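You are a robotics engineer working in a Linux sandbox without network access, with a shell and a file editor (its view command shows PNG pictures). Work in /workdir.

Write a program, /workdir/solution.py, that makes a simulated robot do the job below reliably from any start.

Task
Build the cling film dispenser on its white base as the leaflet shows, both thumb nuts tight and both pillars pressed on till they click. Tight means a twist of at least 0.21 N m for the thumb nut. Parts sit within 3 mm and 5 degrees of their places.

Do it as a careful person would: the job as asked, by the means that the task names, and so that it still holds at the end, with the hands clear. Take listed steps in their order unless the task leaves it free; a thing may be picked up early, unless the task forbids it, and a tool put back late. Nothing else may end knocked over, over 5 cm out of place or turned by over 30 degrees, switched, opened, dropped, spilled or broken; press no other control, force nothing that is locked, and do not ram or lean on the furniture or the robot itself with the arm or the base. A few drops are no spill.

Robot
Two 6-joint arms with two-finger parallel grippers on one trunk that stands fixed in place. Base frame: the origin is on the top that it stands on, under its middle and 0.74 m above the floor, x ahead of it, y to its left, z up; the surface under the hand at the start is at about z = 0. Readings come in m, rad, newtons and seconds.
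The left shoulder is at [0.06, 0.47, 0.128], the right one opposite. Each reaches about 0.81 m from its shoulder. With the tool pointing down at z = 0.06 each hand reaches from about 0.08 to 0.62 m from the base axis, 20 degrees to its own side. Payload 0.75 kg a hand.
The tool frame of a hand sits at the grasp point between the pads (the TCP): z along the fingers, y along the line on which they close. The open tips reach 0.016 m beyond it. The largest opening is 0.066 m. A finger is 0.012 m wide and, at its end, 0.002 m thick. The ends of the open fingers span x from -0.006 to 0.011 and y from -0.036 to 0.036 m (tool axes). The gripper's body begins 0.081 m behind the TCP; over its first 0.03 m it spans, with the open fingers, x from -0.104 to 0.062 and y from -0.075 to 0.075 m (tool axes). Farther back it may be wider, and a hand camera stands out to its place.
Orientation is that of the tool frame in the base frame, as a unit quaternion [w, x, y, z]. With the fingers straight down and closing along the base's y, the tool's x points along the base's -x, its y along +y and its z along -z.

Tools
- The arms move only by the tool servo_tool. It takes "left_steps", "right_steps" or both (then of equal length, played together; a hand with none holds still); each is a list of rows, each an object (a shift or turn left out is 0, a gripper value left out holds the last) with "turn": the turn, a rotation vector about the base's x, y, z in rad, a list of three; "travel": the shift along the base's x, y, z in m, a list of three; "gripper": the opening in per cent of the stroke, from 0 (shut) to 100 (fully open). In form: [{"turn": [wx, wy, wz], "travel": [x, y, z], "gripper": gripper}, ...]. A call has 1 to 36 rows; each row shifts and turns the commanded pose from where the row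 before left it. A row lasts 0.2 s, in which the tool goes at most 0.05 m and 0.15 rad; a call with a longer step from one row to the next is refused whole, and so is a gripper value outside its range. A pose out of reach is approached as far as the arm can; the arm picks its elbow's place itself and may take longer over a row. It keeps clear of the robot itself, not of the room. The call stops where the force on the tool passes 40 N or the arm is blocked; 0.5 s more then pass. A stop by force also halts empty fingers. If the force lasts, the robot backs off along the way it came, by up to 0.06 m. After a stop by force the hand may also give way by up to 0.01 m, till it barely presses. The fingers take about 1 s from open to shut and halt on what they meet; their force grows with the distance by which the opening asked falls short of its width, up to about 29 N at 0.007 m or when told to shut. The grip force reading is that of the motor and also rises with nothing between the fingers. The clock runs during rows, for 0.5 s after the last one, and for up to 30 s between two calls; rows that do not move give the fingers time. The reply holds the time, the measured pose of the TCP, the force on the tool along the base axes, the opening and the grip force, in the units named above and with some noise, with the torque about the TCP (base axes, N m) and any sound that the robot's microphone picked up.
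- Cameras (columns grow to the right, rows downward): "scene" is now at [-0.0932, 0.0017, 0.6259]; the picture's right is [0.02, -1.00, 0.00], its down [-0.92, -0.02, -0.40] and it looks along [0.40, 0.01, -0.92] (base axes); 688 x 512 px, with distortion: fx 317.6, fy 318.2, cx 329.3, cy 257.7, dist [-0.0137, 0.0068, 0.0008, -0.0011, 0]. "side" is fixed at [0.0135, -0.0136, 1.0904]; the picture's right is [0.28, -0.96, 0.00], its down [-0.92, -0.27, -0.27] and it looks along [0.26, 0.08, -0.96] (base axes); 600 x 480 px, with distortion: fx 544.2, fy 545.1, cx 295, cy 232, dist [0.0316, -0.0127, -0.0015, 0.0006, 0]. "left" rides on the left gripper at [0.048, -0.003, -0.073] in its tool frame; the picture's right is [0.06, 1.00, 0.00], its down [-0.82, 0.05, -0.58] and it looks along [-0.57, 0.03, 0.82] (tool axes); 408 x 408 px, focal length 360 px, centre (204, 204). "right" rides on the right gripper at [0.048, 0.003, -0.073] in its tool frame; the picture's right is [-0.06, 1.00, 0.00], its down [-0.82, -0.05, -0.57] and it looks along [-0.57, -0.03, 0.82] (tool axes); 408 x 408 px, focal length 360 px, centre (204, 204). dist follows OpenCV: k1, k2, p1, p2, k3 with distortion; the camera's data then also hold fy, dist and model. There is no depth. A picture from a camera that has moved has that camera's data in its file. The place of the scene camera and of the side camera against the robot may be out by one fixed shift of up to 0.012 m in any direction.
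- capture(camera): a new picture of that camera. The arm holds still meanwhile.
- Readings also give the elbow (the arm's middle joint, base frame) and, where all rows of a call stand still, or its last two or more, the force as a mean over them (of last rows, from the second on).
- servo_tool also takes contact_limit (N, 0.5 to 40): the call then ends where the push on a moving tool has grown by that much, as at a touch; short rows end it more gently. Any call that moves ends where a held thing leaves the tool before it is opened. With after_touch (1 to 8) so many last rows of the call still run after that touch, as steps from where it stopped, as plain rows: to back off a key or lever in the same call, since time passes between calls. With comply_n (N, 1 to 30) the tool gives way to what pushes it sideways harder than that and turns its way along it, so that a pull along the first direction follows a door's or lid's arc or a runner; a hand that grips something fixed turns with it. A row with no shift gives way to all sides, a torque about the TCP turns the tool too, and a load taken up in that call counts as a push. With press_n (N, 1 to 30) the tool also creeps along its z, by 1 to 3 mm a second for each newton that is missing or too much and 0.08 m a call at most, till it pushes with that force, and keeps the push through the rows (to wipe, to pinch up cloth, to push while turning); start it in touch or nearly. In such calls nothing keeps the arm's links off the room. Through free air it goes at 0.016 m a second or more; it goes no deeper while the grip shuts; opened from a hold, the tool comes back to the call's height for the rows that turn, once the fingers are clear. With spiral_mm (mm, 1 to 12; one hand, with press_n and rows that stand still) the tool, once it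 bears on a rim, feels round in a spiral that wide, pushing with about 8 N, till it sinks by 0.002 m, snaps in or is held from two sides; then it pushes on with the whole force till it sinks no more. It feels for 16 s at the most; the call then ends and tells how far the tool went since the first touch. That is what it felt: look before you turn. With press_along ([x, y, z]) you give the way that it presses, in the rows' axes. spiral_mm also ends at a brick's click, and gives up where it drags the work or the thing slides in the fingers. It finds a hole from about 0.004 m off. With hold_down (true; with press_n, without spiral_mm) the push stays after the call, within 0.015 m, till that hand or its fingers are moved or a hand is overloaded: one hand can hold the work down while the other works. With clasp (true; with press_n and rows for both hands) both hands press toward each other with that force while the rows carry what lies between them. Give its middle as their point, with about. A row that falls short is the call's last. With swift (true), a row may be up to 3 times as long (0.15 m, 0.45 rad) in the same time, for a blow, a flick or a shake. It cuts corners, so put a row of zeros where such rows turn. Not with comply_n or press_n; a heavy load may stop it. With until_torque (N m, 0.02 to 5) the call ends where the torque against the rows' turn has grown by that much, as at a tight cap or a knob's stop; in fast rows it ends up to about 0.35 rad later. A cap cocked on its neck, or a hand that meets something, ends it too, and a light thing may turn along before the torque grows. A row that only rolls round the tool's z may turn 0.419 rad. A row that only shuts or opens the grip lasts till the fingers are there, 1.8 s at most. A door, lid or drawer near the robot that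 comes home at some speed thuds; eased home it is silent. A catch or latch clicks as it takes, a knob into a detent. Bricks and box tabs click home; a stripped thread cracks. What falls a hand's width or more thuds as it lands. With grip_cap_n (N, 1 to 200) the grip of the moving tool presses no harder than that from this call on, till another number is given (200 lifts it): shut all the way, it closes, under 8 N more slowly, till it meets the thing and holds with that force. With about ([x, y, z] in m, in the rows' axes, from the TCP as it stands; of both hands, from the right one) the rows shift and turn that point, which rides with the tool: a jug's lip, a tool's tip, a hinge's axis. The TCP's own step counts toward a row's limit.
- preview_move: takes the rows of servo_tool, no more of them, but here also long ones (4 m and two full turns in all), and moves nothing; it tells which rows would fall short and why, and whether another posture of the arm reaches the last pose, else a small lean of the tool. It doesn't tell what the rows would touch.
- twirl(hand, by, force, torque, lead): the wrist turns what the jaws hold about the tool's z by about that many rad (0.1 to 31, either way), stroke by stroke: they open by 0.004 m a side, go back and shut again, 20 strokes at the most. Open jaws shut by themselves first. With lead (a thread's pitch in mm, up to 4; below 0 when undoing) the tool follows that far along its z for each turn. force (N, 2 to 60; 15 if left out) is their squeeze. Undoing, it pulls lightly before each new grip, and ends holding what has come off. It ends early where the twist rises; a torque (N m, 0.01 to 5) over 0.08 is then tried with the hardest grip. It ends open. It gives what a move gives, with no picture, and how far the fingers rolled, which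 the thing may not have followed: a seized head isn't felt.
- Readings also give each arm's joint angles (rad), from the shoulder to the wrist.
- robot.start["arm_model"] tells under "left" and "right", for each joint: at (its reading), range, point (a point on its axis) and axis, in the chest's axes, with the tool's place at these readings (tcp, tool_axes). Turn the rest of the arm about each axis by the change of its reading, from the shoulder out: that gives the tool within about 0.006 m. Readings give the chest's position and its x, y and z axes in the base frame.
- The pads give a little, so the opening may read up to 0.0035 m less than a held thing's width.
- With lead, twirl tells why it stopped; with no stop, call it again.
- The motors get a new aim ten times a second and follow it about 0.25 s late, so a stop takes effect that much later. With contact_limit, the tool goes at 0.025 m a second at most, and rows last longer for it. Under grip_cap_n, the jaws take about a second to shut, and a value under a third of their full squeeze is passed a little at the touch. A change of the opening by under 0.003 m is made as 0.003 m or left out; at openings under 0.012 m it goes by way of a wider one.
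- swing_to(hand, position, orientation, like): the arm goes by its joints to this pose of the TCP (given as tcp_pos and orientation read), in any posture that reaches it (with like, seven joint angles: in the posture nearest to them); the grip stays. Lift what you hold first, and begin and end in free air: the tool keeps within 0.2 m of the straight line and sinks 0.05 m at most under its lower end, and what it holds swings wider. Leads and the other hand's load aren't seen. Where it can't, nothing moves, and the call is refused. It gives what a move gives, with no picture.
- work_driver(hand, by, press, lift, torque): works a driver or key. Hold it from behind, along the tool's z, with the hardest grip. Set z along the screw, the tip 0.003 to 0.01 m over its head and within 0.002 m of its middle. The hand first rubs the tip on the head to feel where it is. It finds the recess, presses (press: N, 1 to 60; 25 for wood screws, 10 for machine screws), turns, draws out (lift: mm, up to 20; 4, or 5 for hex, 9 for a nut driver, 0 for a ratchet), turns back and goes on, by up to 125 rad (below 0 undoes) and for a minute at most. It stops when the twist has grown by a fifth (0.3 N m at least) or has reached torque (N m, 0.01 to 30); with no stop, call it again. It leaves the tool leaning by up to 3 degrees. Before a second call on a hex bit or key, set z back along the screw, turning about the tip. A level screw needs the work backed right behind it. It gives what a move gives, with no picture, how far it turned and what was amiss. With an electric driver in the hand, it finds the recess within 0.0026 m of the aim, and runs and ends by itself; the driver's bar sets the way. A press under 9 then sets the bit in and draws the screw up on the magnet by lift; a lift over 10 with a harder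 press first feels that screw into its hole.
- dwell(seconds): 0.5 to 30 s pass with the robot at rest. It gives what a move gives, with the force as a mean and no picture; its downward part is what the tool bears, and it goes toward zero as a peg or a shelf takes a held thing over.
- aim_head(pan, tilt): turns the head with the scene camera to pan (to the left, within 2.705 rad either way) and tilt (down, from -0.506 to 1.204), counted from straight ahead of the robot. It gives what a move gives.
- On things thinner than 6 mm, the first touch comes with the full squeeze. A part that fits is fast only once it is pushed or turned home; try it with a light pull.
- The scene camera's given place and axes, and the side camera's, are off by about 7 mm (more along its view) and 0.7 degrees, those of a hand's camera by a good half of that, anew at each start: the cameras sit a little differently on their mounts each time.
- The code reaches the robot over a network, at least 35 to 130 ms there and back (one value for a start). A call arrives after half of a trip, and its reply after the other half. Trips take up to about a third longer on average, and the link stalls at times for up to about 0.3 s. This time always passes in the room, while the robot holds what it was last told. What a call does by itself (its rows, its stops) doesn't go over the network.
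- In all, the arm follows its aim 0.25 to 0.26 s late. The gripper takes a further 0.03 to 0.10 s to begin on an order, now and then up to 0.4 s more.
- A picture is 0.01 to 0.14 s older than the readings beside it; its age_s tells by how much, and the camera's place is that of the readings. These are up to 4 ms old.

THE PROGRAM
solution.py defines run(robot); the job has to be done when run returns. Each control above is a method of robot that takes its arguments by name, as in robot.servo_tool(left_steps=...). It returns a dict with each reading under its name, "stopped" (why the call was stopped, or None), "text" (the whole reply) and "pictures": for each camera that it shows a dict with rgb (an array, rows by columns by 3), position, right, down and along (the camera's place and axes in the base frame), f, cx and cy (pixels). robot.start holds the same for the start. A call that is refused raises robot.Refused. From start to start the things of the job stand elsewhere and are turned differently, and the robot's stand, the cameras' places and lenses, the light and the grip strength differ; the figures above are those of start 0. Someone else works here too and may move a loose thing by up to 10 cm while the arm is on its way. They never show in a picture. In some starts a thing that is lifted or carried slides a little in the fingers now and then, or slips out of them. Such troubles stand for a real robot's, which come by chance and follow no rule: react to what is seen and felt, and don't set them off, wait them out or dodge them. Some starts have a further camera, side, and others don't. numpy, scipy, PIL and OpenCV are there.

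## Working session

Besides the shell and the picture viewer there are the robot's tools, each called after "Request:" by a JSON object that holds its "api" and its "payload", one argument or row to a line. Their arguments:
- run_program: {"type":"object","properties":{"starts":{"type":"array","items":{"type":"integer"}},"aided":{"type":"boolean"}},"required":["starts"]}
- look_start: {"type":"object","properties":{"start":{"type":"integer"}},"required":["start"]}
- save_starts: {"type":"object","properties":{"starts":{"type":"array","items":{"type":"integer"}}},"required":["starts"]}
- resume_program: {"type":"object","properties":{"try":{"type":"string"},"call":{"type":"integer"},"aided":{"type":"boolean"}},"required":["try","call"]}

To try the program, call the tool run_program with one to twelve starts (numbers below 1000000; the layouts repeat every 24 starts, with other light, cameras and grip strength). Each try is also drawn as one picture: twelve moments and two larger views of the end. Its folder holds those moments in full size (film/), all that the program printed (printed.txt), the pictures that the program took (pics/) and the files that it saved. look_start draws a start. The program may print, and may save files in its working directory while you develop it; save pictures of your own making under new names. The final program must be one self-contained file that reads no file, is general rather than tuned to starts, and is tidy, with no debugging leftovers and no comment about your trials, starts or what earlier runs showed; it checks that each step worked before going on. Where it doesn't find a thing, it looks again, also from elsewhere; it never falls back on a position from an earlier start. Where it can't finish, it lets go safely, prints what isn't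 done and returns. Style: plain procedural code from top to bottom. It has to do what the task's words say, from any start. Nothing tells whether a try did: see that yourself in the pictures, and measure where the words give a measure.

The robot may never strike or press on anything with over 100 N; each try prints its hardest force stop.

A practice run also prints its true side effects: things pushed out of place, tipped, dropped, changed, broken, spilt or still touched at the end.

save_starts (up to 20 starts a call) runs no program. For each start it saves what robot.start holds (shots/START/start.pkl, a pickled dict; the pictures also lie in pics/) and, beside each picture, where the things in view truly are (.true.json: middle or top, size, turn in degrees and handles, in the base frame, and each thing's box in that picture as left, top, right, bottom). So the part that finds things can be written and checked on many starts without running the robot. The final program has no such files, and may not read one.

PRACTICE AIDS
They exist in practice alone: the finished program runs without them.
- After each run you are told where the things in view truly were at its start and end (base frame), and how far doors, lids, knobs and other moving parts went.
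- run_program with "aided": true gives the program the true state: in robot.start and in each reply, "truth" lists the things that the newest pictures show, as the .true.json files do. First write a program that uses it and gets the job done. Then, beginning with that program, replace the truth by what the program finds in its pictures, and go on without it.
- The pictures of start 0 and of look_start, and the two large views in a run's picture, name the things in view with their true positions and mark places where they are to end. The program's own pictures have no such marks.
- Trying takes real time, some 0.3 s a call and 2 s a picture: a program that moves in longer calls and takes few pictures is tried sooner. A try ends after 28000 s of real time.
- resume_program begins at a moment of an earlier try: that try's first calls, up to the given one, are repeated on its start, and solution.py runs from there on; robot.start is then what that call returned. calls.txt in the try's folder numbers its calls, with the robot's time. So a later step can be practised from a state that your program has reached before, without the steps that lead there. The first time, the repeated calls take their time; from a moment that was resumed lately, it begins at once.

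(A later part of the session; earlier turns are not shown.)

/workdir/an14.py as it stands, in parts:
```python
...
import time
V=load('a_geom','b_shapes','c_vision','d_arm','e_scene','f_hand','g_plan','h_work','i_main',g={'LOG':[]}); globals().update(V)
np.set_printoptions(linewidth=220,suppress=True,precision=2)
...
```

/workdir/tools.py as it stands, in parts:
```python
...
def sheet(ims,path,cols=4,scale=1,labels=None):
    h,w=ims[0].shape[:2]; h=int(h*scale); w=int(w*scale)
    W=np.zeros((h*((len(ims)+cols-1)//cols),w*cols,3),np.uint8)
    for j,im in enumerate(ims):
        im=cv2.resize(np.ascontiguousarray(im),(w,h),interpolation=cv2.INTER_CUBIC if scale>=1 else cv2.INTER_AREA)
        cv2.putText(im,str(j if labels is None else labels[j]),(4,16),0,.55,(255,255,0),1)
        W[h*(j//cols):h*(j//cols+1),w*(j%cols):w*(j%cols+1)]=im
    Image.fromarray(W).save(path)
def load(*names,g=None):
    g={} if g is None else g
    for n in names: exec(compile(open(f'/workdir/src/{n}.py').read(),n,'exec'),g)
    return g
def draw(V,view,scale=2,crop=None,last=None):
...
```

```bash
cd /workdir && cat > show.py <<'E'
from tools import *
V=load('a_geom','c_vision')
ims=[];lab=[]
for spec in sys.argv[2:]:
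    run,tags,rng=(spec.split('/')+['0:12'])[:3]
    C,L,I,cell=pickle.load(open(glob.glob(f'runs/{run.replace("_","_start")}/log.pkl')[0],'rb'))
    sel=[x for x in I if any(a in x[1] for a in tags.split(','))]
    a,b=map(int,rng.split(':')); sel=sel[a:b]
    ims+=[cv2.resize(draw(V,x[2],1),(408,408)) for x in sel]; lab+=[f'{run} {x[0]} {x[1]}' for x in sel]
sheet(ims,'v/a.png',cols=min(4,len(ims)),scale=float(sys.argv[1]),labels=lab)
E
python show.py .9 "013_3/seated nut" "013_4/seated nut/0:1" "013_7/seated nut" "013_1/ film" 
```

```text
(no output)
```

View /workdir/v/a.png

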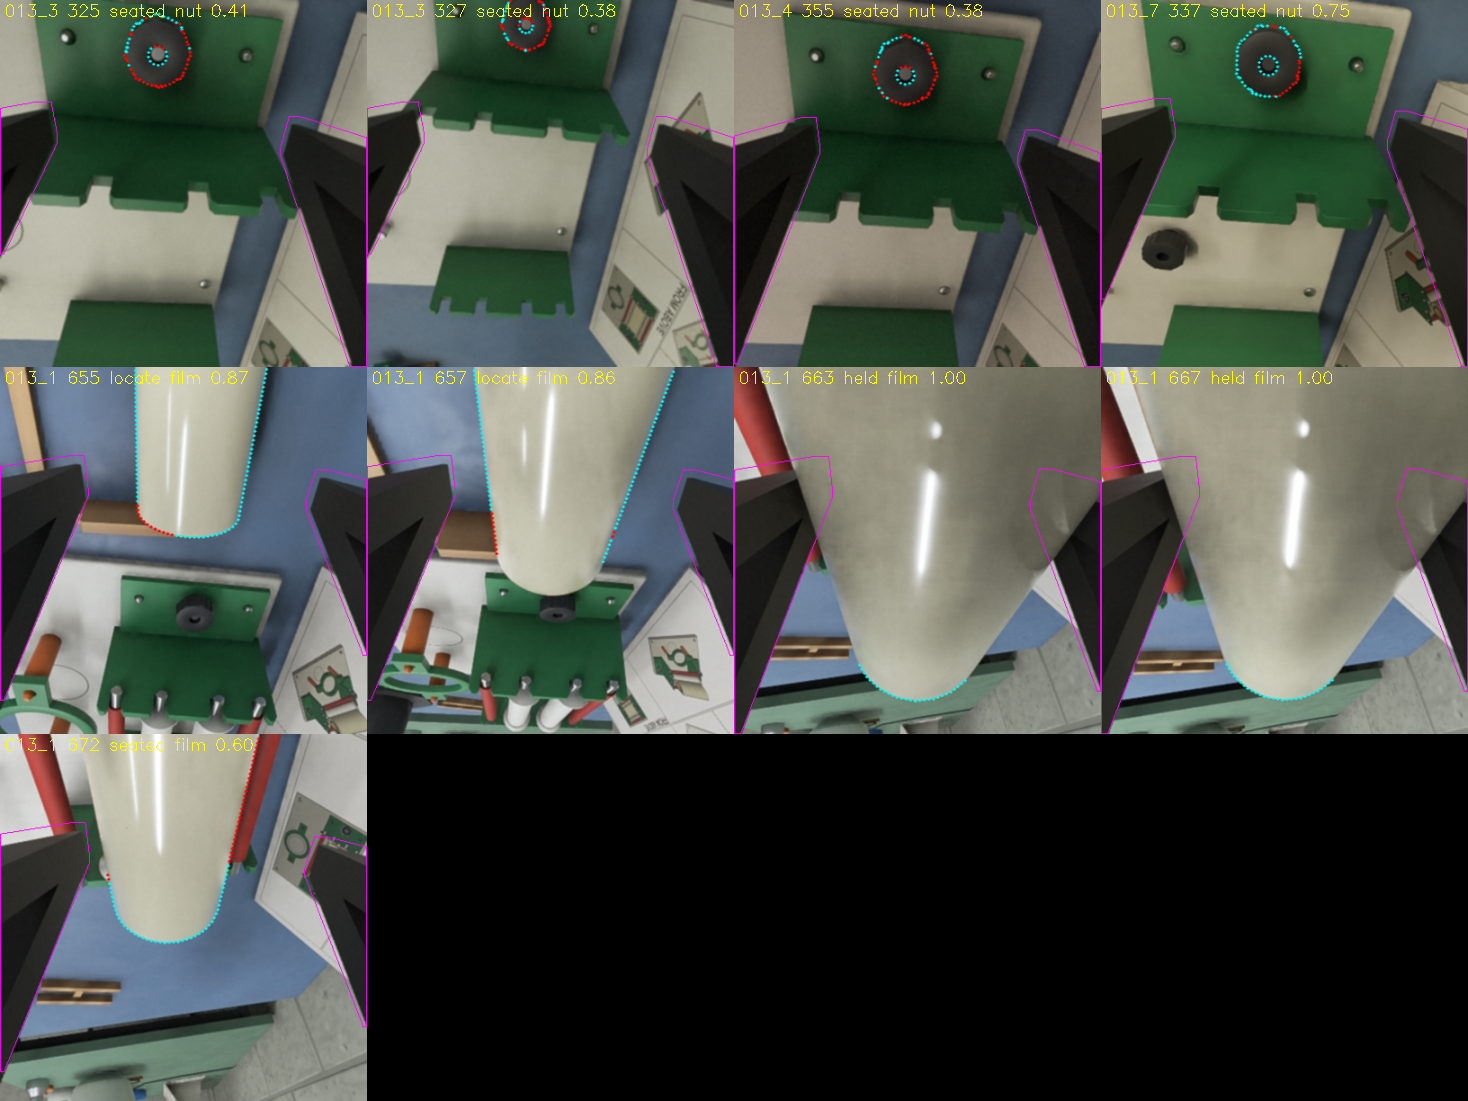

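```bash
cd /workdir; wc -l src/*; cat mk.sh; cat src/a_geom.py src/devlog.py src/b_shapes.py src/c_vision.py
```

```text
   97 src/a_geom.py
   73 src/b_shapes.py
  215 src/c_vision.py
  230 src/d_arm.py
   31 src/dev.py
   18 src/devlog.py
   89 src/e_scene.py
   65 src/exp.py
  169 src/f_hand.py
  123 src/g_plan.py
  186 src/h_work.py
  110 src/i_main.py
   33 src/kin.py
   35 src/models_dev.py
 1474 total
cd /workdir; cat src/a_geom.py src/devlog.py src/b_shapes.py src/c_vision.py src/d_arm.py src/e_scene.py src/f_hand.py src/g_plan.py src/h_work.py src/${1:-i_main}.py > solution.py; python -m py_compile solution.py
import cv2
import numpy as np
from scipy.spatial import ConvexHull
from scipy.spatial.transform import Rotation

MM = 0.001
DEG = np.pi / 180


# ---------------------------------------------------------------- poses

def rot(vector):
    return cv2.Rodrigues(np.asarray(vector, float))[0]


def rotvec(matrix):
    return Rotation.from_matrix(matrix).as_rotvec()


def pose(position=(0, 0, 0), axes=np.eye(3)):
    T = np.eye(4)
    T[:3, :3], T[:3, 3] = axes, position
    return T


def flat(x, y, z=0.0, yaw=0.0):
    return pose((x, y, z), rot((0, 0, yaw)))


def inv(T):
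    return pose(-T[:3, :3].T @ T[:3, 3], T[:3, :3].T)


def apply(T, points):
    return np.asarray(points, float) @ T[:3, :3].T + T[:3, 3]


def nudged(T, step):
    """T shifted by step[:3] and turned about its own origin by step[3:], in the outer axes."""
    return pose(T[:3, 3] + step[:3], rot(step[3:]) @ T[:3, :3])


def gap(goal, T):
    return np.r_[goal[:3, 3] - T[:3, 3], rotvec(goal[:3, :3] @ T[:3, :3].T)]


def raised(T, height):
    return pose(T[:3, 3] + (0, 0, height), T[:3, :3])


def yaw_of(T):
    return np.arctan2(T[1, 0], T[0, 0])


def wrap(angle):
    return (angle + np.pi) % (2 * np.pi) - np.pi


def norm(vector):
    return float(np.linalg.norm(vector))


# ---------------------------------------------------------------- shapes
# A shape is a list of pieces: convex solids, and rims (closed lines drawn on a face).

def solid(points, colour):
    points = np.asarray(points, float) * MM
    planes = np.unique(np.round(ConvexHull(points).equations, 6), axis=0)
    return {'points': points, 'planes': planes, 'colour': colour}


def rim(points, colour):
    return {'points': np.asarray(points, float) * MM, 'planes': None, 'colour': colour}


def block(xs, ys, zs):
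    return [(x, y, z) for x in xs for y in ys for z in zs]


def turned(profile, x=0.0, y=0.0, sides=24):
    """Points of an upright round body from (radius, height) pairs."""
    angles = np.arange(sides) * 2 * np.pi / sides
    return np.array([(x + r * np.cos(a), y + r * np.sin(a), z) for r, z in profile for a in angles])


def lying(profile):
    """The same with its axis along x."""
    return turned(profile)[:, [2, 0, 1]]


def moved(shape, T):
    pieces = []
    for piece in shape:
        planes = None if piece['planes'] is None else piece['planes'] @ inv(T)
        pieces.append({'points': apply(T, piece['points']), 'planes': planes, 'colour': piece['colour']})
    return pieces


import pickle, time, traceback
LOG, CALLS, IMS = [], [], []
class Spy:
    def __init__(s, robot): s.r = robot; s.start = robot.start; s.Refused = robot.Refused; CALLS.append(('start', {}, robot.start))
    def __getattr__(s, name):
        def f(**kw):
            r = getattr(s.r, name)(**kw); CALLS.append((name, kw, r))
            extra = [x for x in r['text'].split('\n') if not x.startswith(('time', 'left_', 'right_', 'chest', 'head', 'left joints', 'right joints', 'taken'))]
            if extra: print('   >>', len(CALLS) - 1, name, extra)
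            return r
        return f
def SHOW(view, tag):
    IMS.append((len(CALLS) - 1, tag, dict(view, rgb=np.clip(view['rgb'], 0, 255).astype(np.uint8))))
def dump(cell=None):
    if cell:
        cell = dict(cell, robot=None, arms={k: dict(a, robot=None) for k, a in cell['arms'].items()})
    pickle.dump((CALLS, LOG, IMS, cell), open('log.pkl', 'wb'))

# The base's frame: middle of its top face, x away from the robot, y to the left. Sizes in mm.
STUD, PEG, WALL_Y = (56.5, 138.0), (-67.1, 68.0), 90.0
SLOTS = {'roller': 21.1, 'rod': 53.1}


def base_shape():
    shape = [solid(block((-123.5, 123.5), (-164, 164), (-10.3, 0)), 'pale'),
             rim(turned([(31.05, 0)], PEG[0], sides=48), 'line')]
    for s in (-1, 1):
        for x, y in ((110.5, 60.15), (-107.5, 148.1)):
            shape.append(solid(turned([(5.7, 0), (5.7, 0.8), (3.4, 2)], x, s * y), 'grey'))
        for x in (STUD[0] - 45, STUD[0] + 45):
            shape.append(solid(turned([(2.9, 0), (2.9, 8.4), (1.5, 11)], x, s * STUD[1]), 'grey'))
        shape.append(solid(turned([(3.9, 0), (3.9, 20.4), (3.1, 21.2)], STUD[0], s * STUD[1]), 'grey'))
        shape.append(solid(turned([(4.9, 0), (4.9, 11.3), (3.5, 13.7)], PEG[0], s * PEG[1]), 'grey'))
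    return shape


def bracket_shape():
    """Origin under the middle of the wall, x along the wall, y toward the foot."""
    shape = [solid(block((-60, 60), (-3, 63), (0, 6)), 'green'), solid(block((-66, 66), (-3, 3), (0, 63)), 'green')]
    cuts = [-66, -57.9, -48.3, -25.9, -16.3, 16.3, 25.9, 48.3, 57.9, 66]
    for a, b in zip(cuts[::2], cuts[1::2]):
        top = block((a + 2, b - 2), (-3, 3), (78,))
        shape.append(solid(block((a, b), (-3, 3), (58, 74.5)) + top, 'green'))
    return shape + [rim(turned([(r, 6)], x, 45), 'hole') for x, r in ((-45, 3.5), (0, 4.55), (45, 3.5))]


def ring_shape():
    """Origin in the middle of the underside, x through the ears."""
    shape = []
    for k in range(24):
        angles = (k + np.array([-0.05, 0.5, 1.05])) * np.pi / 12
        shape.append(solid([(r * np.cos(a), r * np.sin(a), z) for r in (40, 50) for a in angles for z in (0, 8)], 'green'))
    for s in (-1, 1):
        shape += [solid(block((45 * s, 81 * s), (-13, 13), (0, 8)), 'green'), rim(turned([(4.7, 8)], PEG[1] * s), 'hole')]
    return shape


def nut_shape():
    ribs = [solid(turned([(2.4, 5.5), (2.4, 18.3)], x, y, 10), 'black') for x, y, _ in turned([(12.6, 0)], sides=8)]
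    return [solid(turned([(14.05, 5), (14.05, 19)], sides=32), 'black'), rim(turned([(4.2, 19)]), 'hole')] + ribs


def finger_shape(width):
    tip = [(x, y, 16) for x in (-0.4, 9.5) for y in (0.1, 1.7)]
    root = [(22.6, -2.4, -44), (22.6, 25.7, -44), (-21.3, 5.9, -44), (-21.3, 25.7, -44)]
    return [solid([(x, s * (y + width / 2 / MM), z) for x, y, z in tip + root], 'dark') for s in (-1, 1)]


def fixtures_shape():
    """The feet of the two arms and the camera pole, in the robot's frame."""
    shape = [solid(turned([(52, 0), (52, 25)], sides=12), 'dark'), solid(turned([(34, 0), (34, 400)], sides=12), 'dark')]
    for y in (-470, 470):
        shape += [solid(turned([(radius, 0), (radius, top)], 60, y, 12), 'dark') for radius, top in ((108, 20), (70, 160))]
    return shape


SHAPES = {
    'base': base_shape(),
    'robot': fixtures_shape(),
    'bracket': bracket_shape(),
    'ring': ring_shape(),
    'nut': nut_shape(),
    'pillar': [solid(turned([(10, 0), (10, 45)]), 'orange'), solid(turned([(4, 44), (4, 55), (2.2, 58)]), 'orange')],
    'rod': [solid(lying([(6.5, -88.5), (6.5, 88.5)]), 'red')],
    'roller': [solid(lying([(12, -83), (12, 83)]), 'white')]
    + [solid(lying([(14, 83 * s), (17, 86.3 * s), (17, 88 * s)]), 'white') for s in (-1, 1)],
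    'film': [solid(lying([(30, -80), (30, 80)]), 'pale')],
    'leaflet': [solid(block((0, 4), (-210, 210), (0,)) + block((130, 134), (-210, 210), (265,)), 'pale')],
}


# ---------------------------------------------------------------- pictures

def colour_score(rgb, colour):
    """How much a pixel looks like that colour; a rise of 1 is a clear contrast."""
    r, g, b = rgb[..., 0], rgb[..., 1], rgb[..., 2]
    total = r + g + b + 25
    if colour == 'green':
        return np.clip(((g - (r + b) / 2) / total - 0.01) / 0.11, 0, 1.1)
    if colour in ('orange', 'red'):
        return np.clip(((r - g) / total - 0.02) / 0.17, 0, 1.1 if colour == 'orange' else 2)
    if colour == 'pale':
        return (r - b) / total / 0.12 + np.log(total) / 1.5
    if colour == 'white':
        return np.log(np.minimum(r, b) + 10) / 0.35
    if colour == 'black':
        return -(rgb.max(-1) - rgb.min(-1)) / 35 - total / 250
    return -np.log(total) / 0.2


def colour_mask(rgb, colour):
    """The pixels of that colour in a picture that is balanced on the base's white."""
    r, g, b = rgb[..., 0], rgb[..., 1], rgb[..., 2]
    total = r + g + b + 25
    if colour == 'green':
        return (g - (r + b) / 2) / total > 0.065
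    if colour == 'orange':
        return ((r - g) / total > 0.115) & ((g - b) / total > 0.035)
    if colour == 'red':
        return ((r - g) / total > 0.11) & ((g - b) / total < 0.05)
    if colour == 'black':
        return (b < 125) & (np.abs(b - r) < 12 + 0.14 * b) & (np.abs(g - r) < 10 + 0.1 * b)
    return (np.minimum(r, b) > 115) & (np.abs(b - r) / total < 0.06)


def make_view(picture, T, balance=1.0):
    rgb = cv2.GaussianBlur(picture['rgb'].astype(np.float32), (0, 0), 0.7) * np.float32(balance)
    return {'rgb': rgb, 'T': T, 'focal': np.array([picture['f'], picture.get('fy', picture['f'])]),
            'centre': np.array([picture['cx'], picture['cy']]) - 0.5, 'dist': picture.get('dist'),
            'hidden': np.zeros(rgb.shape[:2], np.uint8)}


def stated_pose(picture):
    u, _, v = np.linalg.svd(np.array([picture['right'], picture['down'], picture['along']]).T)
    return pose(picture['position'], u @ v)


def project(view, points):
    p = (points - view['T'][:3, 3]) @ view['T'][:3, :3]
    xy = p[..., :2] / np.maximum(p[..., 2:], 0.005)
    if view['dist'] is not None:
        k1, k2, p1, p2 = view['dist'][:4]
        x, y = xy[..., 0], xy[..., 1]
        r2 = np.minimum(x * x + y * y, 3.0)
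        scale = 1 + k1 * r2 + k2 * r2 * r2
        xy = np.stack([x * scale + 2 * p1 * x * y + p2 * (r2 + 2 * x * x),
                       y * scale + p1 * (r2 + 2 * y * y) + 2 * p2 * x * y], -1)
    return xy * view['focal'] + view['centre']


def sample(image, pixels):
    pixels = pixels.astype(np.float32)
    return cv2.remap(image, pixels[..., 0], pixels[..., 1], cv2.INTER_LINEAR, borderMode=cv2.BORDER_REPLICATE)


def in_sight(view, pixels):
    height, width = view['hidden'].shape
    u, v = np.round(pixels[..., 0]).astype(int), np.round(pixels[..., 1]).astype(int)
    inside = (u >= 1) & (u < width - 1) & (v >= 1) & (v < height - 1)
    return inside & (view['hidden'][np.clip(v, 0, height - 1), np.clip(u, 0, width - 1)] == 0)


def silhouette(view, pieces, grow=0):
    image = np.zeros_like(view['hidden'])
    for piece in pieces:
        if piece['planes'] is not None:
            corners = np.clip(project(view, piece['points']), -4000, 4000)
            cv2.fillConvexPoly(image, cv2.convexHull(np.round(corners * 8).astype(np.int32)), 1, shift=3)
    return cv2.dilate(image, np.ones((2 * grow + 1,) * 2, np.uint8))


def ray_entry(planes, eye, rays):
    """Where each ray enters a convex solid, in ray lengths; infinite if it misses."""
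    slope = rays @ planes[:, :3].T
    reach = -(planes[:, :3] @ eye + planes[:, 3]) / np.where(slope == 0, 1e-12, slope)
    enter = np.where(slope < 0, reach, -np.inf).max(1)
    leave = np.where(slope >= 0, reach, np.inf).min(1)
    return np.where((enter < leave) & (leave > 0), enter, np.inf)


def outline(view, shape, T, others=(), spacing=5.0):
    """Visible points on the shape's outline: place in the shape, outward normal in the picture, colour."""
    points, normals, colours, tags = [], [], [], []
    eye, axes = view['T'][:3, 3], view['T'][:3, :3]
    for number, piece in enumerate(shape):
        world = apply(T, piece['points'])
        depth = (world - eye) @ axes[:, 2]
        if depth.max() < 0.02:
            continue
        pixels = project(view, world)
        a = cv2.convexHull(pixels.astype(np.float32), returnPoints=False)[:, 0]
        b = np.roll(a, -1)
        along = pixels[b] - pixels[a]
        length = np.linalg.norm(along, axis=1) * (np.minimum(depth[a], depth[b]) > 0.02) + 1e-9
        ends = np.cumsum(length)
        if ends[-1] < 6:
            continue
        at = np.linspace(0, ends[-1], int(np.clip(ends[-1] / spacing, 12, 500)), endpoint=False) + 0.2
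        edge = np.searchsorted(ends, at)
        share = 1 - (ends[edge] - at) / length[edge]
        share = share * depth[a[edge]] / (share * depth[a[edge]] + (1 - share) * depth[b[edge]])
        points.append(piece['points'][a[edge]] * (1 - share[:, None]) + piece['points'][b[edge]] * share[:, None])
        normals.append(np.c_[along[edge, 1], -along[edge, 0]] / length[edge, None])
        colours += [piece['colour']] * len(edge)
        tags.append(np.c_[np.full(len(edge), number), a[edge], b[edge], share])  # DEV
    if not points:
        return np.zeros((0, 3)), np.zeros((0, 2)), np.array([], str)
    points, normals, colours = np.vstack(points), np.vstack(normals), np.array(colours)
    keep = in_sight(view, project(view, apply(T, points)))
    points, normals, colours = points[keep], normals[keep], colours[keep]
    tags = np.vstack(tags)[keep]  # DEV
    rays = apply(T, points) - eye
    rays += normals @ axes[:, :2].T * (rays @ axes[:, 2:]) * 1.2 / view['focal'][0]
    keep = np.ones(len(points), bool)
    for piece in moved(shape, T) + list(others):
        if piece['planes'] is not None:
            entry = ray_entry(piece['planes'], eye, rays)
            keep &= (entry > 0.985) & ((colours != piece['colour']) | np.isinf(entry))
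    view['tags'] = tags[keep]  # DEV
    return points[keep], normals[keep], colours[keep]


def find_edges(view, pixels, normals, colours, span):
    """Along each normal, the offset of the best edge with the right colour inside, and how clear it is."""
    offsets = np.arange(-span - 2, span + 3, dtype=float)
    lines = pixels[:, None] + normals[:, None] * offsets[None, :, None]
    side = normals[:, None, ::-1] * (1, -1)
    rgb = sum(sample(view['rgb'], lines + k * side) for k in (-1, 0, 1)) / 3
    strength = np.linalg.norm(rgb[:, 3:-1] - rgb[:, 1:-3], axis=2)
    contrast = np.zeros_like(strength)
    for colour in set(colours):
        rows = colours == colour
        score = colour_score(rgb[rows], colour)
        contrast[rows] = score[:, :-4] - score[:, 4:]
        if colour == 'line':
            contrast[rows] = score[:, 2:-2] - np.maximum(score[:, :-4], score[:, 4:])
            strength[rows] = 30 * np.maximum(score[:, 2:-2] - (score[:, :-4] + score[:, 4:]) / 2, 0)
    free = in_sight(view, lines)
    contrast = np.clip(contrast, 0, 1) * (free[:, :-4] & free[:, 4:])
    left, middle, right = strength[:, :-2], strength[:, 1:-1], strength[:, 2:]
    clear = np.minimum(middle / 14, 1) * contrast[:, 1:-1] * ((middle >= left) & (middle > right))
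    best = np.argmax(clear * middle ** 0.3 / (1 + (offsets[3:-3] / span) ** 2), axis=1)
    pick = np.arange(len(best)), best
    bend = np.minimum(left[pick] - 2 * middle[pick] + right[pick], -1e-6)
    return offsets[3:-3][best] + np.clip(0.5 * (left[pick] - right[pick]) / bend, -0.5, 0.5), clear[pick]


def fit(view, shape, guess, sigma, others=(), span=12, start=None):
    """The pose near the guess at which the shape's outline lies on the picture's edges.

    Gives the pose, the share of the outline that was found, and the information matrix of the edges."""
    T = guess if start is None else start
    prior = np.diag(1 / np.square(sigma)) if np.ndim(sigma) == 1 else np.linalg.inv(sigma)
    spans = [max(3, int(round(span * 0.7 ** k))) for k in range(12) if span * 0.7 ** k > 1.4]
    for width in spans:
        points, normals, colours = outline(view, shape, T, others)
        if len(points) < 10:
            return guess, 0.0, np.zeros((6, 6))
        pixels = project(view, apply(T, points))
        offset, clear = find_edges(view, pixels, normals, colours, width)
        edges = pixels + normals * offset[:, None]
        slopes = np.stack([np.sum((project(view, apply(nudged(T, 1e-5 * e), points)) - pixels) * normals, 1)
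                           for e in np.eye(6)], 1) / 1e-5
        for scale in (0.7, 0.4, 0.25, 0.25):
            miss = np.sum((edges - project(view, apply(T, points))) * normals, 1)
            weight = clear ** 2 / (1 + (miss / (scale * width)) ** 2) ** 2 / max(1.0, width / 4) ** 2
            information = slopes.T @ (slopes * weight[:, None])
            T = nudged(T, np.linalg.solve(information + prior, slopes.T @ (weight * miss) + prior @ gap(guess, T)))
    view['last'] = (points, normals, colours, edges, clear, miss, T)  # DEV
    return T, float(np.mean((clear > 0.3) & (np.abs(miss) < 1.3))), information



def search(view, shape, rests, inside, around, spots):
    """Slides the shape's silhouette over a colour map near each spot, in each pose it can rest in.

    Gives the best pose and its score: the share filled, less a part of what spills over the outline."""
    def slide(T, reach):
        pixels = project(view, apply(T, corners))
        x, y = np.clip(pixels.min(0) - 4, 0, 2000).astype(int)
        right, bottom = np.minimum(pixels.max(0) + 6, inside.shape[::-1]).astype(int)
        if min(right - x, bottom - y) < 12:
            return -1.0, T
        patch = dict(view, centre=view['centre'] - (x, y), hidden=view['hidden'][y:bottom, x:right])
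        body = silhouette(patch, moved(shape, T))
        border = cv2.dilate(body, np.ones((7, 7), np.uint8)) - cv2.dilate(body, np.ones((3, 3), np.uint8))
        window = np.s_[y:bottom + 2 * reach, x:right + 2 * reach]
        filled, spilt = [cv2.matchTemplate(image[window], np.float32(stamp / (stamp.sum() + 1)), cv2.TM_CCORR)
                         for image, stamp in zip(padded[reach], (body, border))]
        score = filled - 0.6 * spilt
        _, best, _, at = cv2.minMaxLoc(score)
        here = project(view, T[:3, 3])
        slopes = (project(view, T[:3, 3] + MM * np.eye(3)[:2]) - here).T / MM
        return best, nudged(T, np.r_[np.linalg.solve(slopes, np.subtract(at, reach)), np.zeros(4)])

    corners = np.vstack([piece['points'] for piece in shape])
    padded = {reach: [np.pad(np.float32(image), reach) for image in (inside, around)] for reach in (6, 32)}
    tries = []
    for spot in spots:
        u, v = np.round(project(view, np.r_[spot, rests[0][2, 3]])).astype(int)
        if u > -20 and v > -20 and (around[max(v - 32, 0):v + 32, max(u - 32, 0):u + 32] > 0).sum() > 25:
            tries += [slide(pose((*spot, 0)) @ rest, 32) for rest in rests]
    tries.sort(key=lambda entry: -entry[0])
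    tries = [entry for entry in tries if min(norm(entry[1][:2, 3] - spot) for spot in spots) < 0.06]
    return max([slide(slide(T, 6)[1], 6) for _, T in tries[:8]], key=lambda entry: entry[0], default=(0.0, rests[0]))
```

```bash
cd /workdir; cat src/d_arm.py src/e_scene.py
```

```text
# ---------------------------------------------------------------- arm model

JOINTS = [0, 1, 3, 4, 5, 6]
SAG = np.array([0, 1.9, 1.5, 14, 6, 0]) * 1e-3
FRICTION = np.array([3.0, 5.2, 8.0, 3.0, 3.0, 3.2]) * 1e-3
LOAD_FRICTION = np.array([0, 0.9, 0, 0, 0, 0]) * 1e-3
# What calibration estimates: the arm's foot (6), the zeros of the last five joints, the camera's seat (6).
ERROR_SIGMA = np.array([15, 15, 2, 3, 3, 30, 7, 7, 45, 45, 70, 0.6, 0.6, 1.0, 3, 3, 3]) * 1e-3
FULL_OPENING, HAND_LENGTH, EASY_REACH, CRUISE = 0.066, 0.2, 0.572, 0.19


def make_arm(robot, side):
    start = robot.start
    model = start['arm_model'][side]
    axes = np.array(model['axis'])[JOINTS]
    u, _, v = np.linalg.svd(np.array(model['tool_axes']).T)
    tcp = pose(np.add(model['tcp'], start['chest position']), u @ v)
    arm = {'robot': robot, 'side': side, 'at': np.array(model['at'])[JOINTS], 'tool': tcp,
           'axes': axes / np.linalg.norm(axes, axis=1)[:, None], 'range': np.array(model['range'])[JOINTS],
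           'points': np.array(model['point'])[JOINTS] + start['chest position'],
           'seat': inv(tcp) @ stated_pose(start['pictures'][side]), 'sightings': [],
           'hand': np.sign(axes[0, 2]), 'trim': np.zeros(6), 'width': start[side + '_width'], 'held': None, 'heard': ''}
    arm['q'], arm['aim'] = arm['at'], tcp
    set_errors(arm, np.zeros(ERROR_SIGMA.size))
    return arm


def set_errors(arm, errors):
    shoulder = pose(arm['points'][1])
    arm['errors'], arm['zeros'] = errors, np.r_[0, errors[6:11]]
    arm['foot'] = nudged(shoulder, errors[:6]) @ inv(shoulder)
    arm['camera'] = nudged(arm['seat'], errors[11:])


def chain(arm, q):
    """The tool's pose as the readings give it, its Jacobian, and gravity's torque on each joint."""
    T, axes, points = np.eye(4), np.zeros((6, 3)), np.zeros((6, 3))
    for j in range(6):
        axes[j], points[j] = T[:3, :3] @ arm['axes'][j], apply(T, arm['points'][j])
        R = rot(arm['axes'][j] * (q[j] - arm['at'][j]))
        T = T @ pose(arm['points'][j] - R @ arm['points'][j], R)
    T = T @ arm['tool']
    masses = np.triu(np.tile([0.0, 0.9, 0.9, 0.4, 0.8, 0.0], (6, 1)))
    centres = np.vstack([points[0], (points[1] + points[2]) / 2, points[3:], points[5]])
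    levers = masses @ centres - masses.sum(1)[:, None] * points
    load = 9.81 * (levers[:, 0] * axes[:, 1] - levers[:, 1] * axes[:, 0])
    return T, np.vstack([np.cross(axes, T[:3, 3] - points).T, axes.T]), load


def tool(arm, q=None):
    """Where the tool truly is, now or at these joint readings."""
    return arm['foot'] @ chain(arm, (arm['q'] if q is None else q) + arm['zeros'])[0]


def wrist_offset(arm, T):
    return apply(T, (0, 0, -HAND_LENGTH)) - apply(arm['foot'], arm['points'][1])


def solve(arm, goal, q=None):
    """Joint readings that put the tool at the goal, near q or in the usual posture; None if there are none."""
    if q is None:
        x, y, _ = wrist_offset(arm, goal)
        azimuth = np.arctan2(y, x)
        roll = wrap(azimuth - np.arctan2(-goal[1, 0], -goal[0, 0]))
        q = np.array([arm['hand'] * azimuth, 0.3, 1.4, 0, 1.5, arm['hand'] * roll])
    goal = inv(arm['foot']) @ goal
    for _ in range(30):
        T, J, _ = chain(arm, q + arm['zeros'])
        miss = gap(goal, T)
        if np.abs(miss).max() < 2e-5:
            return q if ((q > arm['range'][:, 0] + 0.05) & (q < arm['range'][:, 1] - 0.05)).all() else None
        step = np.linalg.solve(J.T @ J + 1e-7 * np.eye(6), J.T @ miss)
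        q = q + step / max(1.0, np.abs(step).max() / 0.4)
    return None


def read(arm, reply):
    """Takes over a reply's readings; the tool's position sharpens the coarse joint angles."""
    side = arm['side']
    q = np.array(reply[side + '_joint angles'])[JOINTS]
    T, J, _ = chain(arm, q)
    A = np.vstack([np.eye(6) / 0.35e-3, J[:3] / 0.08e-3])
    b = np.r_[np.zeros(6), (reply[side + '_tcp_pos'] - T[:3, 3]) / 0.08e-3]
    arm['q'], arm['width'] = q + np.linalg.lstsq(A, b, rcond=None)[0], reply[side + '_width']
    arm['reply'] = reply
    arm['heard'] += ' '.join(line for line in reply['text'].splitlines() if line.startswith('heard'))
    return reply


def pointing(position, yaw=0.0, lean=(0, 0, 0)):
    """The tool pointing down with its camera looking toward yaw, then leaned by a rotation vector."""
    return pose(position, rot(lean) @ rot((0, 0, yaw)) @ np.diag([-1.0, 1.0, -1.0]))


# ---------------------------------------------------------------- motion

def aim_for(arm, q, way):
    """The pose to command so that the soft joints get to q, each moving the given way (-1, 0 or 1)."""
    load = chain(arm, q)[2]
    return nudged(chain(arm, q - SAG * load + way * (FRICTION + LOAD_FRICTION * np.abs(load)))[0], arm['trim'])


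def play(arm, aims, opening=None, **options):
    """Commands these poses, one row each; false if the arm was stopped."""
    rows, last = [], arm['aim']
    for aim in aims:
        step = gap(aim, last)
        parts = int(max(norm(step[:3]) / 0.045, norm(step[3:]) / 0.14)) + 1
        rows += [{'travel': list(step[:3] / parts), 'turn': list(step[3:] / parts)} for _ in range(parts)]
        last = aim
    if opening is not None:
        rows[0]['gripper'] = float(np.clip(100 * opening / FULL_OPENING, 0, 100))
    for first in range(0, len(rows), 36):
        reply = read(arm, arm['robot'].servo_tool(**{arm['side'] + '_steps': rows[first:first + 36]}, **options))
        if reply['stopped']:
            print('STOPPED', reply['stopped'])  # DEV
            arm['aim'] = chain(arm, arm['q'])[0]
            return False
    arm['aim'] = last
    return True


def follow(arm, path, opening=None, learn=0.6, wait=False):
    """Runs along a path of joint angles, then slackens the joints so that they stay put."""
    steps = np.diff([arm['q'], *path], axis=0)
    ways = np.sign(steps) * (np.abs(steps) > 2e-4)
    aims = [aim_for(arm, q, way) for q, way in zip(path, ways)]
    done = play(arm, aims[:wait] * 2 + aims + aims[-1:] + [aim_for(arm, path[-1], 0)], opening)
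    LOG.append(('follow', arm['side'], path[-1] - steps.sum(0), path[-1], arm['q'], ways[-1], arm['trim'].copy(), learn, len(steps)))  # DEV
    if done:
        short = chain(arm, arm['q'])[1] @ ((path[-1] - arm['q']) * np.abs(ways[-1]))
        arm['trim'] += learn * np.clip(short, -0.015, 0.015)
    return done


def line(arm, q, goal, speed, end=None):
    """Joint angles along a straight line from q to the goal, with a soft start and stop; None if out of reach."""
    end = solve(arm, goal, q) if end is None else end
    if end is None:
        return None
    start, path = tool(arm, q), []
    step = gap(goal, start)
    rows = int(max(norm(step[:3]) / (0.2 * speed), np.abs(end - q).max() / 0.12) * 1.4) + 2
    ramp = 1 - np.cos(np.pi * np.arange(1, rows + 1) / (rows + 0.6))
    for share in ramp / ramp[-1]:
        between = q + share * (end - q)
        T = nudged(start, step * share)
        if np.abs(end - q).max() > 0.8:
            T[:3, :3] = tool(arm, between)[:3, :3]
        exact = solve(arm, T, between)
        path.append(between if exact is None else exact)
    return path


def move(arm, goal, speed=0.08, opening=None, learn=0.5):
    path = line(arm, arm['q'], goal, speed)
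    return path is not None and follow(arm, path, opening, learn)


def aloft(arm, T, tucked=False):
    """The pose at cruising height, drawn into easy reach; tucked, also away from the leaflet and the pole."""
    T = raised(T, max(0.0, CRUISE - T[2, 3]))
    if tucked:
        T[0, 3] = np.clip(T[0, 3], 0.2, 0.39)
    wrist = wrist_offset(arm, T)
    T[:2, 3] -= wrist[:2] * max(0.0, 1 - np.sqrt(EASY_REACH ** 2 - wrist[2] ** 2) / norm(wrist[:2]))
    return T


def travel(arm, goal, opening=None):
    """Goes up, across at cruising height, and down to the goal."""
    here, q, path = tool(arm), arm['q'], []
    step = gap(goal, here)
    if norm(step[:2]) < 0.035 and norm(step[3:]) < 0.25:
        return move(arm, goal, opening=opening)
    legs = [aloft(arm, here), aloft(arm, here, True), aloft(arm, goal, True), aloft(arm, goal), goal]
    for number, leg in enumerate(legs):
        if number == 4 or np.abs(gap(leg, tool(arm, q))).max() > 0.012:
            part = line(arm, q, leg, 0.18, solve(arm, leg) if number == 2 else None)
            if part is None:
                return False
            path, q = path + part, part[-1]
    return follow(arm, path, opening)


def settle(arm, goal, side=0.5 * MM, height=1.5 * MM, angle=0.6 * DEG, point=(0, 0, 0), tries=10):
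    """Pulses single joints till a point of the tool is that near its goal."""
    tolerance, urge = np.array([side, side, height, angle, angle, angle]), np.zeros(6)
    for attempt in range(tries + 1):
        here = tool(arm) @ pose(point)
        miss = gap(goal @ pose(point), here) / tolerance
        if max(norm(miss[:2]), abs(miss[2]), norm(miss[3:])) < 1 + attempt / tries:
            LOG.append(('settle', arm['side'], attempt, miss * tolerance))  # DEV
            return True
        J = chain(arm, arm['q'])[1]
        J[:3] += np.cross(J[3:].T, here[:3, :3] @ point).T
        J /= tolerance[:, None]
        scatter = np.linalg.norm(J, axis=0) * np.array([0.6, 1.5, 2.5, 2.5, 2.5, 2.5]) * 1e-3
        options = []
        for used in np.array(list(np.ndindex(*[2] * 6)))[1:]:
            A = J * used
            step = np.linalg.solve(A.T @ A + 400 * np.eye(6), A.T @ miss)
            options.append((norm(miss - J @ step) ** 2 + 0.5 * norm(scatter * used) ** 2, tuple(step)))
        step, before = np.array(min(options)[1]), arm['q']
        pulse = aim_for(arm, before + step, np.sign(step) * (1 + urge))
        if not play(arm, [pulse, pulse, aim_for(arm, before + step, 0)]):
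            return False
        short = (before + step - arm['q']) * np.abs(np.sign(step))
        stuck = np.abs(arm['q'] - before) < 0.3 * np.abs(step)
        urge = np.clip(urge + 0.3 * short * np.sign(step) / FRICTION + 0.1 * stuck, -0.6, 1.0)
        arm['trim'] += 0.3 * chain(arm, arm['q'])[1] @ np.clip(short, -0.02, 0.02)
    LOG.append(('settle', arm['side'], 99, miss * tolerance))  # DEV
    return False


def set_fingers(arm, opening):
    return play(arm, [arm['aim']] * 3, opening)


def park(arm, opening=None):
    return travel(arm, pointing((0.3, arm['points'][1][1], 0.25)), opening)


def swing(arm, goal):
    """Goes by the joints to a pose in free air; this also makes the commanded pose known."""
    x, y, z, w = Rotation.from_matrix(goal[:3, :3]).as_quat()
    read(arm, arm['robot'].swing_to(hand=arm['side'], position=list(goal[:3, 3]), orientation=[w, x, y, z]))
    arm['aim'], arm['trim'] = goal, np.zeros(6)


# ---------------------------------------------------------------- finding things with the scene camera

BASE_TOP = 10 * MM
COUNTS = {'ring': 1, 'bracket': 2, 'pillar': 2, 'nut': 2, 'rod': 2, 'film': 1, 'roller': 2}
REST_HEIGHT = {'ring': 14, 'bracket': 0, 'pillar': 0, 'nut': 0, 'rod': 26, 'film': 37, 'roller': 26}
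REST_YAWS = {'bracket': range(0, 360, 12), 'pillar': [0], 'nut': [0], 'rod': range(0, 180, 5)}
GLANCES = ((0, 0), (0.35, 0), (-0.35, 0), (0, -0.2))
TABLE_SPOTS = [(x, y) for x in np.arange(0.02, 0.6, 0.08) for y in np.arange(-0.56, 0.57, 0.08)]


def solids(things):
    return [piece for thing in things for piece in moved(SHAPES[thing['kind']], thing['T'])]


def white_balance(view, base):
    """The factors that make the base's face a neutral grey of 200."""
    face = np.array(block(np.linspace(-0.11, 0.11, 15), np.linspace(-0.15, 0.15, 21), [0]))
    pixels = project(view, apply(base, face))
    pixels = pixels[in_sight(view, pixels)]
    return 200 / np.percentile(sample(view['rgb'], pixels[None])[0], 70, axis=0)


def find_base(picture):
    """The base's pose, and the scene camera's error and white balance as the base shows them; or None."""
    stated = stated_pose(picture)
    view = make_view(picture, stated)
    red, blue = view['rgb'][..., 0], view['rgb'][..., 2]
    pale = ((red > 0.85 * blue) & (red > 0.6 * np.percentile(red, 98))).astype(np.float32)
    rests = [flat(0, 0, BASE_TOP, yaw * DEG) for yaw in range(-18, 19, 6)]
    score, guess = search(view, SHAPES['base'][:1], rests, pale, pale, [s for s in TABLE_SPOTS if s[0] < 0.4])
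    T, share, _ = fit(view, SHAPES['base'], guess, [0.02, 0.02, 0.015, 0.015, 0.015, 0.1], span=10)
    if score < 0.6 or share < 0.6:
        return None
    base = flat(*T[:2, 3], BASE_TOP, yaw_of(T))
    return base, inv(stated) @ base @ inv(T) @ stated, white_balance(view, T)


def find_leaflet(view, base):
    pale = colour_mask(view['rgb'], 'pale').astype(np.float32) * (1 - silhouette(view, moved(SHAPES['base'], base)))
    guesses = [flat(base[0, 3] + 0.16, base[1, 3] + y) for y in np.arange(-0.24, 0.2, 0.03)]
    fits = [fit(view, SHAPES['leaflet'], guess, [0.02, 0.03, 1e-3, 1e-3, 0.02, 0.1], span=14) for guess in guesses]
    return max(fits, key=lambda entry: entry[1])[0]


def find_things(view, kind, count, known):
    """Up to so many things of a kind that lie loose, apart from the known ones."""
    shape, found = SHAPES[kind], []
    colour = shape[0]['colour']
    mask = colour_mask(view['rgb'], colour).astype(np.float32)
    rests = [flat(0, 0, REST_HEIGHT[kind] * MM, yaw * DEG) for yaw in REST_YAWS.get(kind, range(0, 180, 10))]
    while len(found) < count:
        alike = [thing for thing in known + found if thing['kind'] != 'base' or colour in ('pale', 'white')]
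        taken = silhouette(view, solids(alike), grow=1)
        score, guess = search(view, shape, rests, mask * (1 - 0.75 * taken), mask * (1 - taken), TABLE_SPOTS)
        LOG.append(('search', kind, score))  # DEV
        if score < 0.42:
            break
        T = fit(view, shape, guess, [0.005, 0.005, 1e-3, 1e-3, 1e-3, 0.1], solids(known + found), span=5)[0]
        found.append({'kind': kind, 'T': T})
    return found


def scene_picture(cell, glance):
    if glance != cell['glance']:
        cell['robot'].aim_head(pan=cell['head'][0] + glance[0], tilt=cell['head'][1] + glance[1])
        cell['glance'] = glance
    return cell['robot'].capture(camera='scene')['pictures']['scene']


def scene_view(cell, picture):
    return make_view(picture, stated_pose(picture) @ cell['scene_error'], cell['balance'])


def missing(cell, kind):
    return COUNTS[kind] - sum(thing['kind'] == kind for thing in cell['things'])


def survey(cell, wanted):
    """Notes where the loose things lie; looks from other head angles too till the wanted kinds are all found."""
    cell['things'] = [thing for thing in cell['things'] if thing['kind'] not in COUNTS or thing.get('seen')]
    for glance in GLANCES:
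        view = scene_view(cell, scene_picture(cell, glance))
        for kind in COUNTS:
            cell['things'] += find_things(view, kind, missing(cell, kind), cell['things'])
        if not any(missing(cell, kind) for kind in wanted):
            break
    print('survey', ' '.join('%s(%d,%d,%d)' % (t['kind'][:3], *(t['T'][:2, 3] * 1000), yaw_of(t['T']) / DEG) for t in cell['things'] if t['kind'] in COUNTS and not t.get('seen')))  # DEV
```

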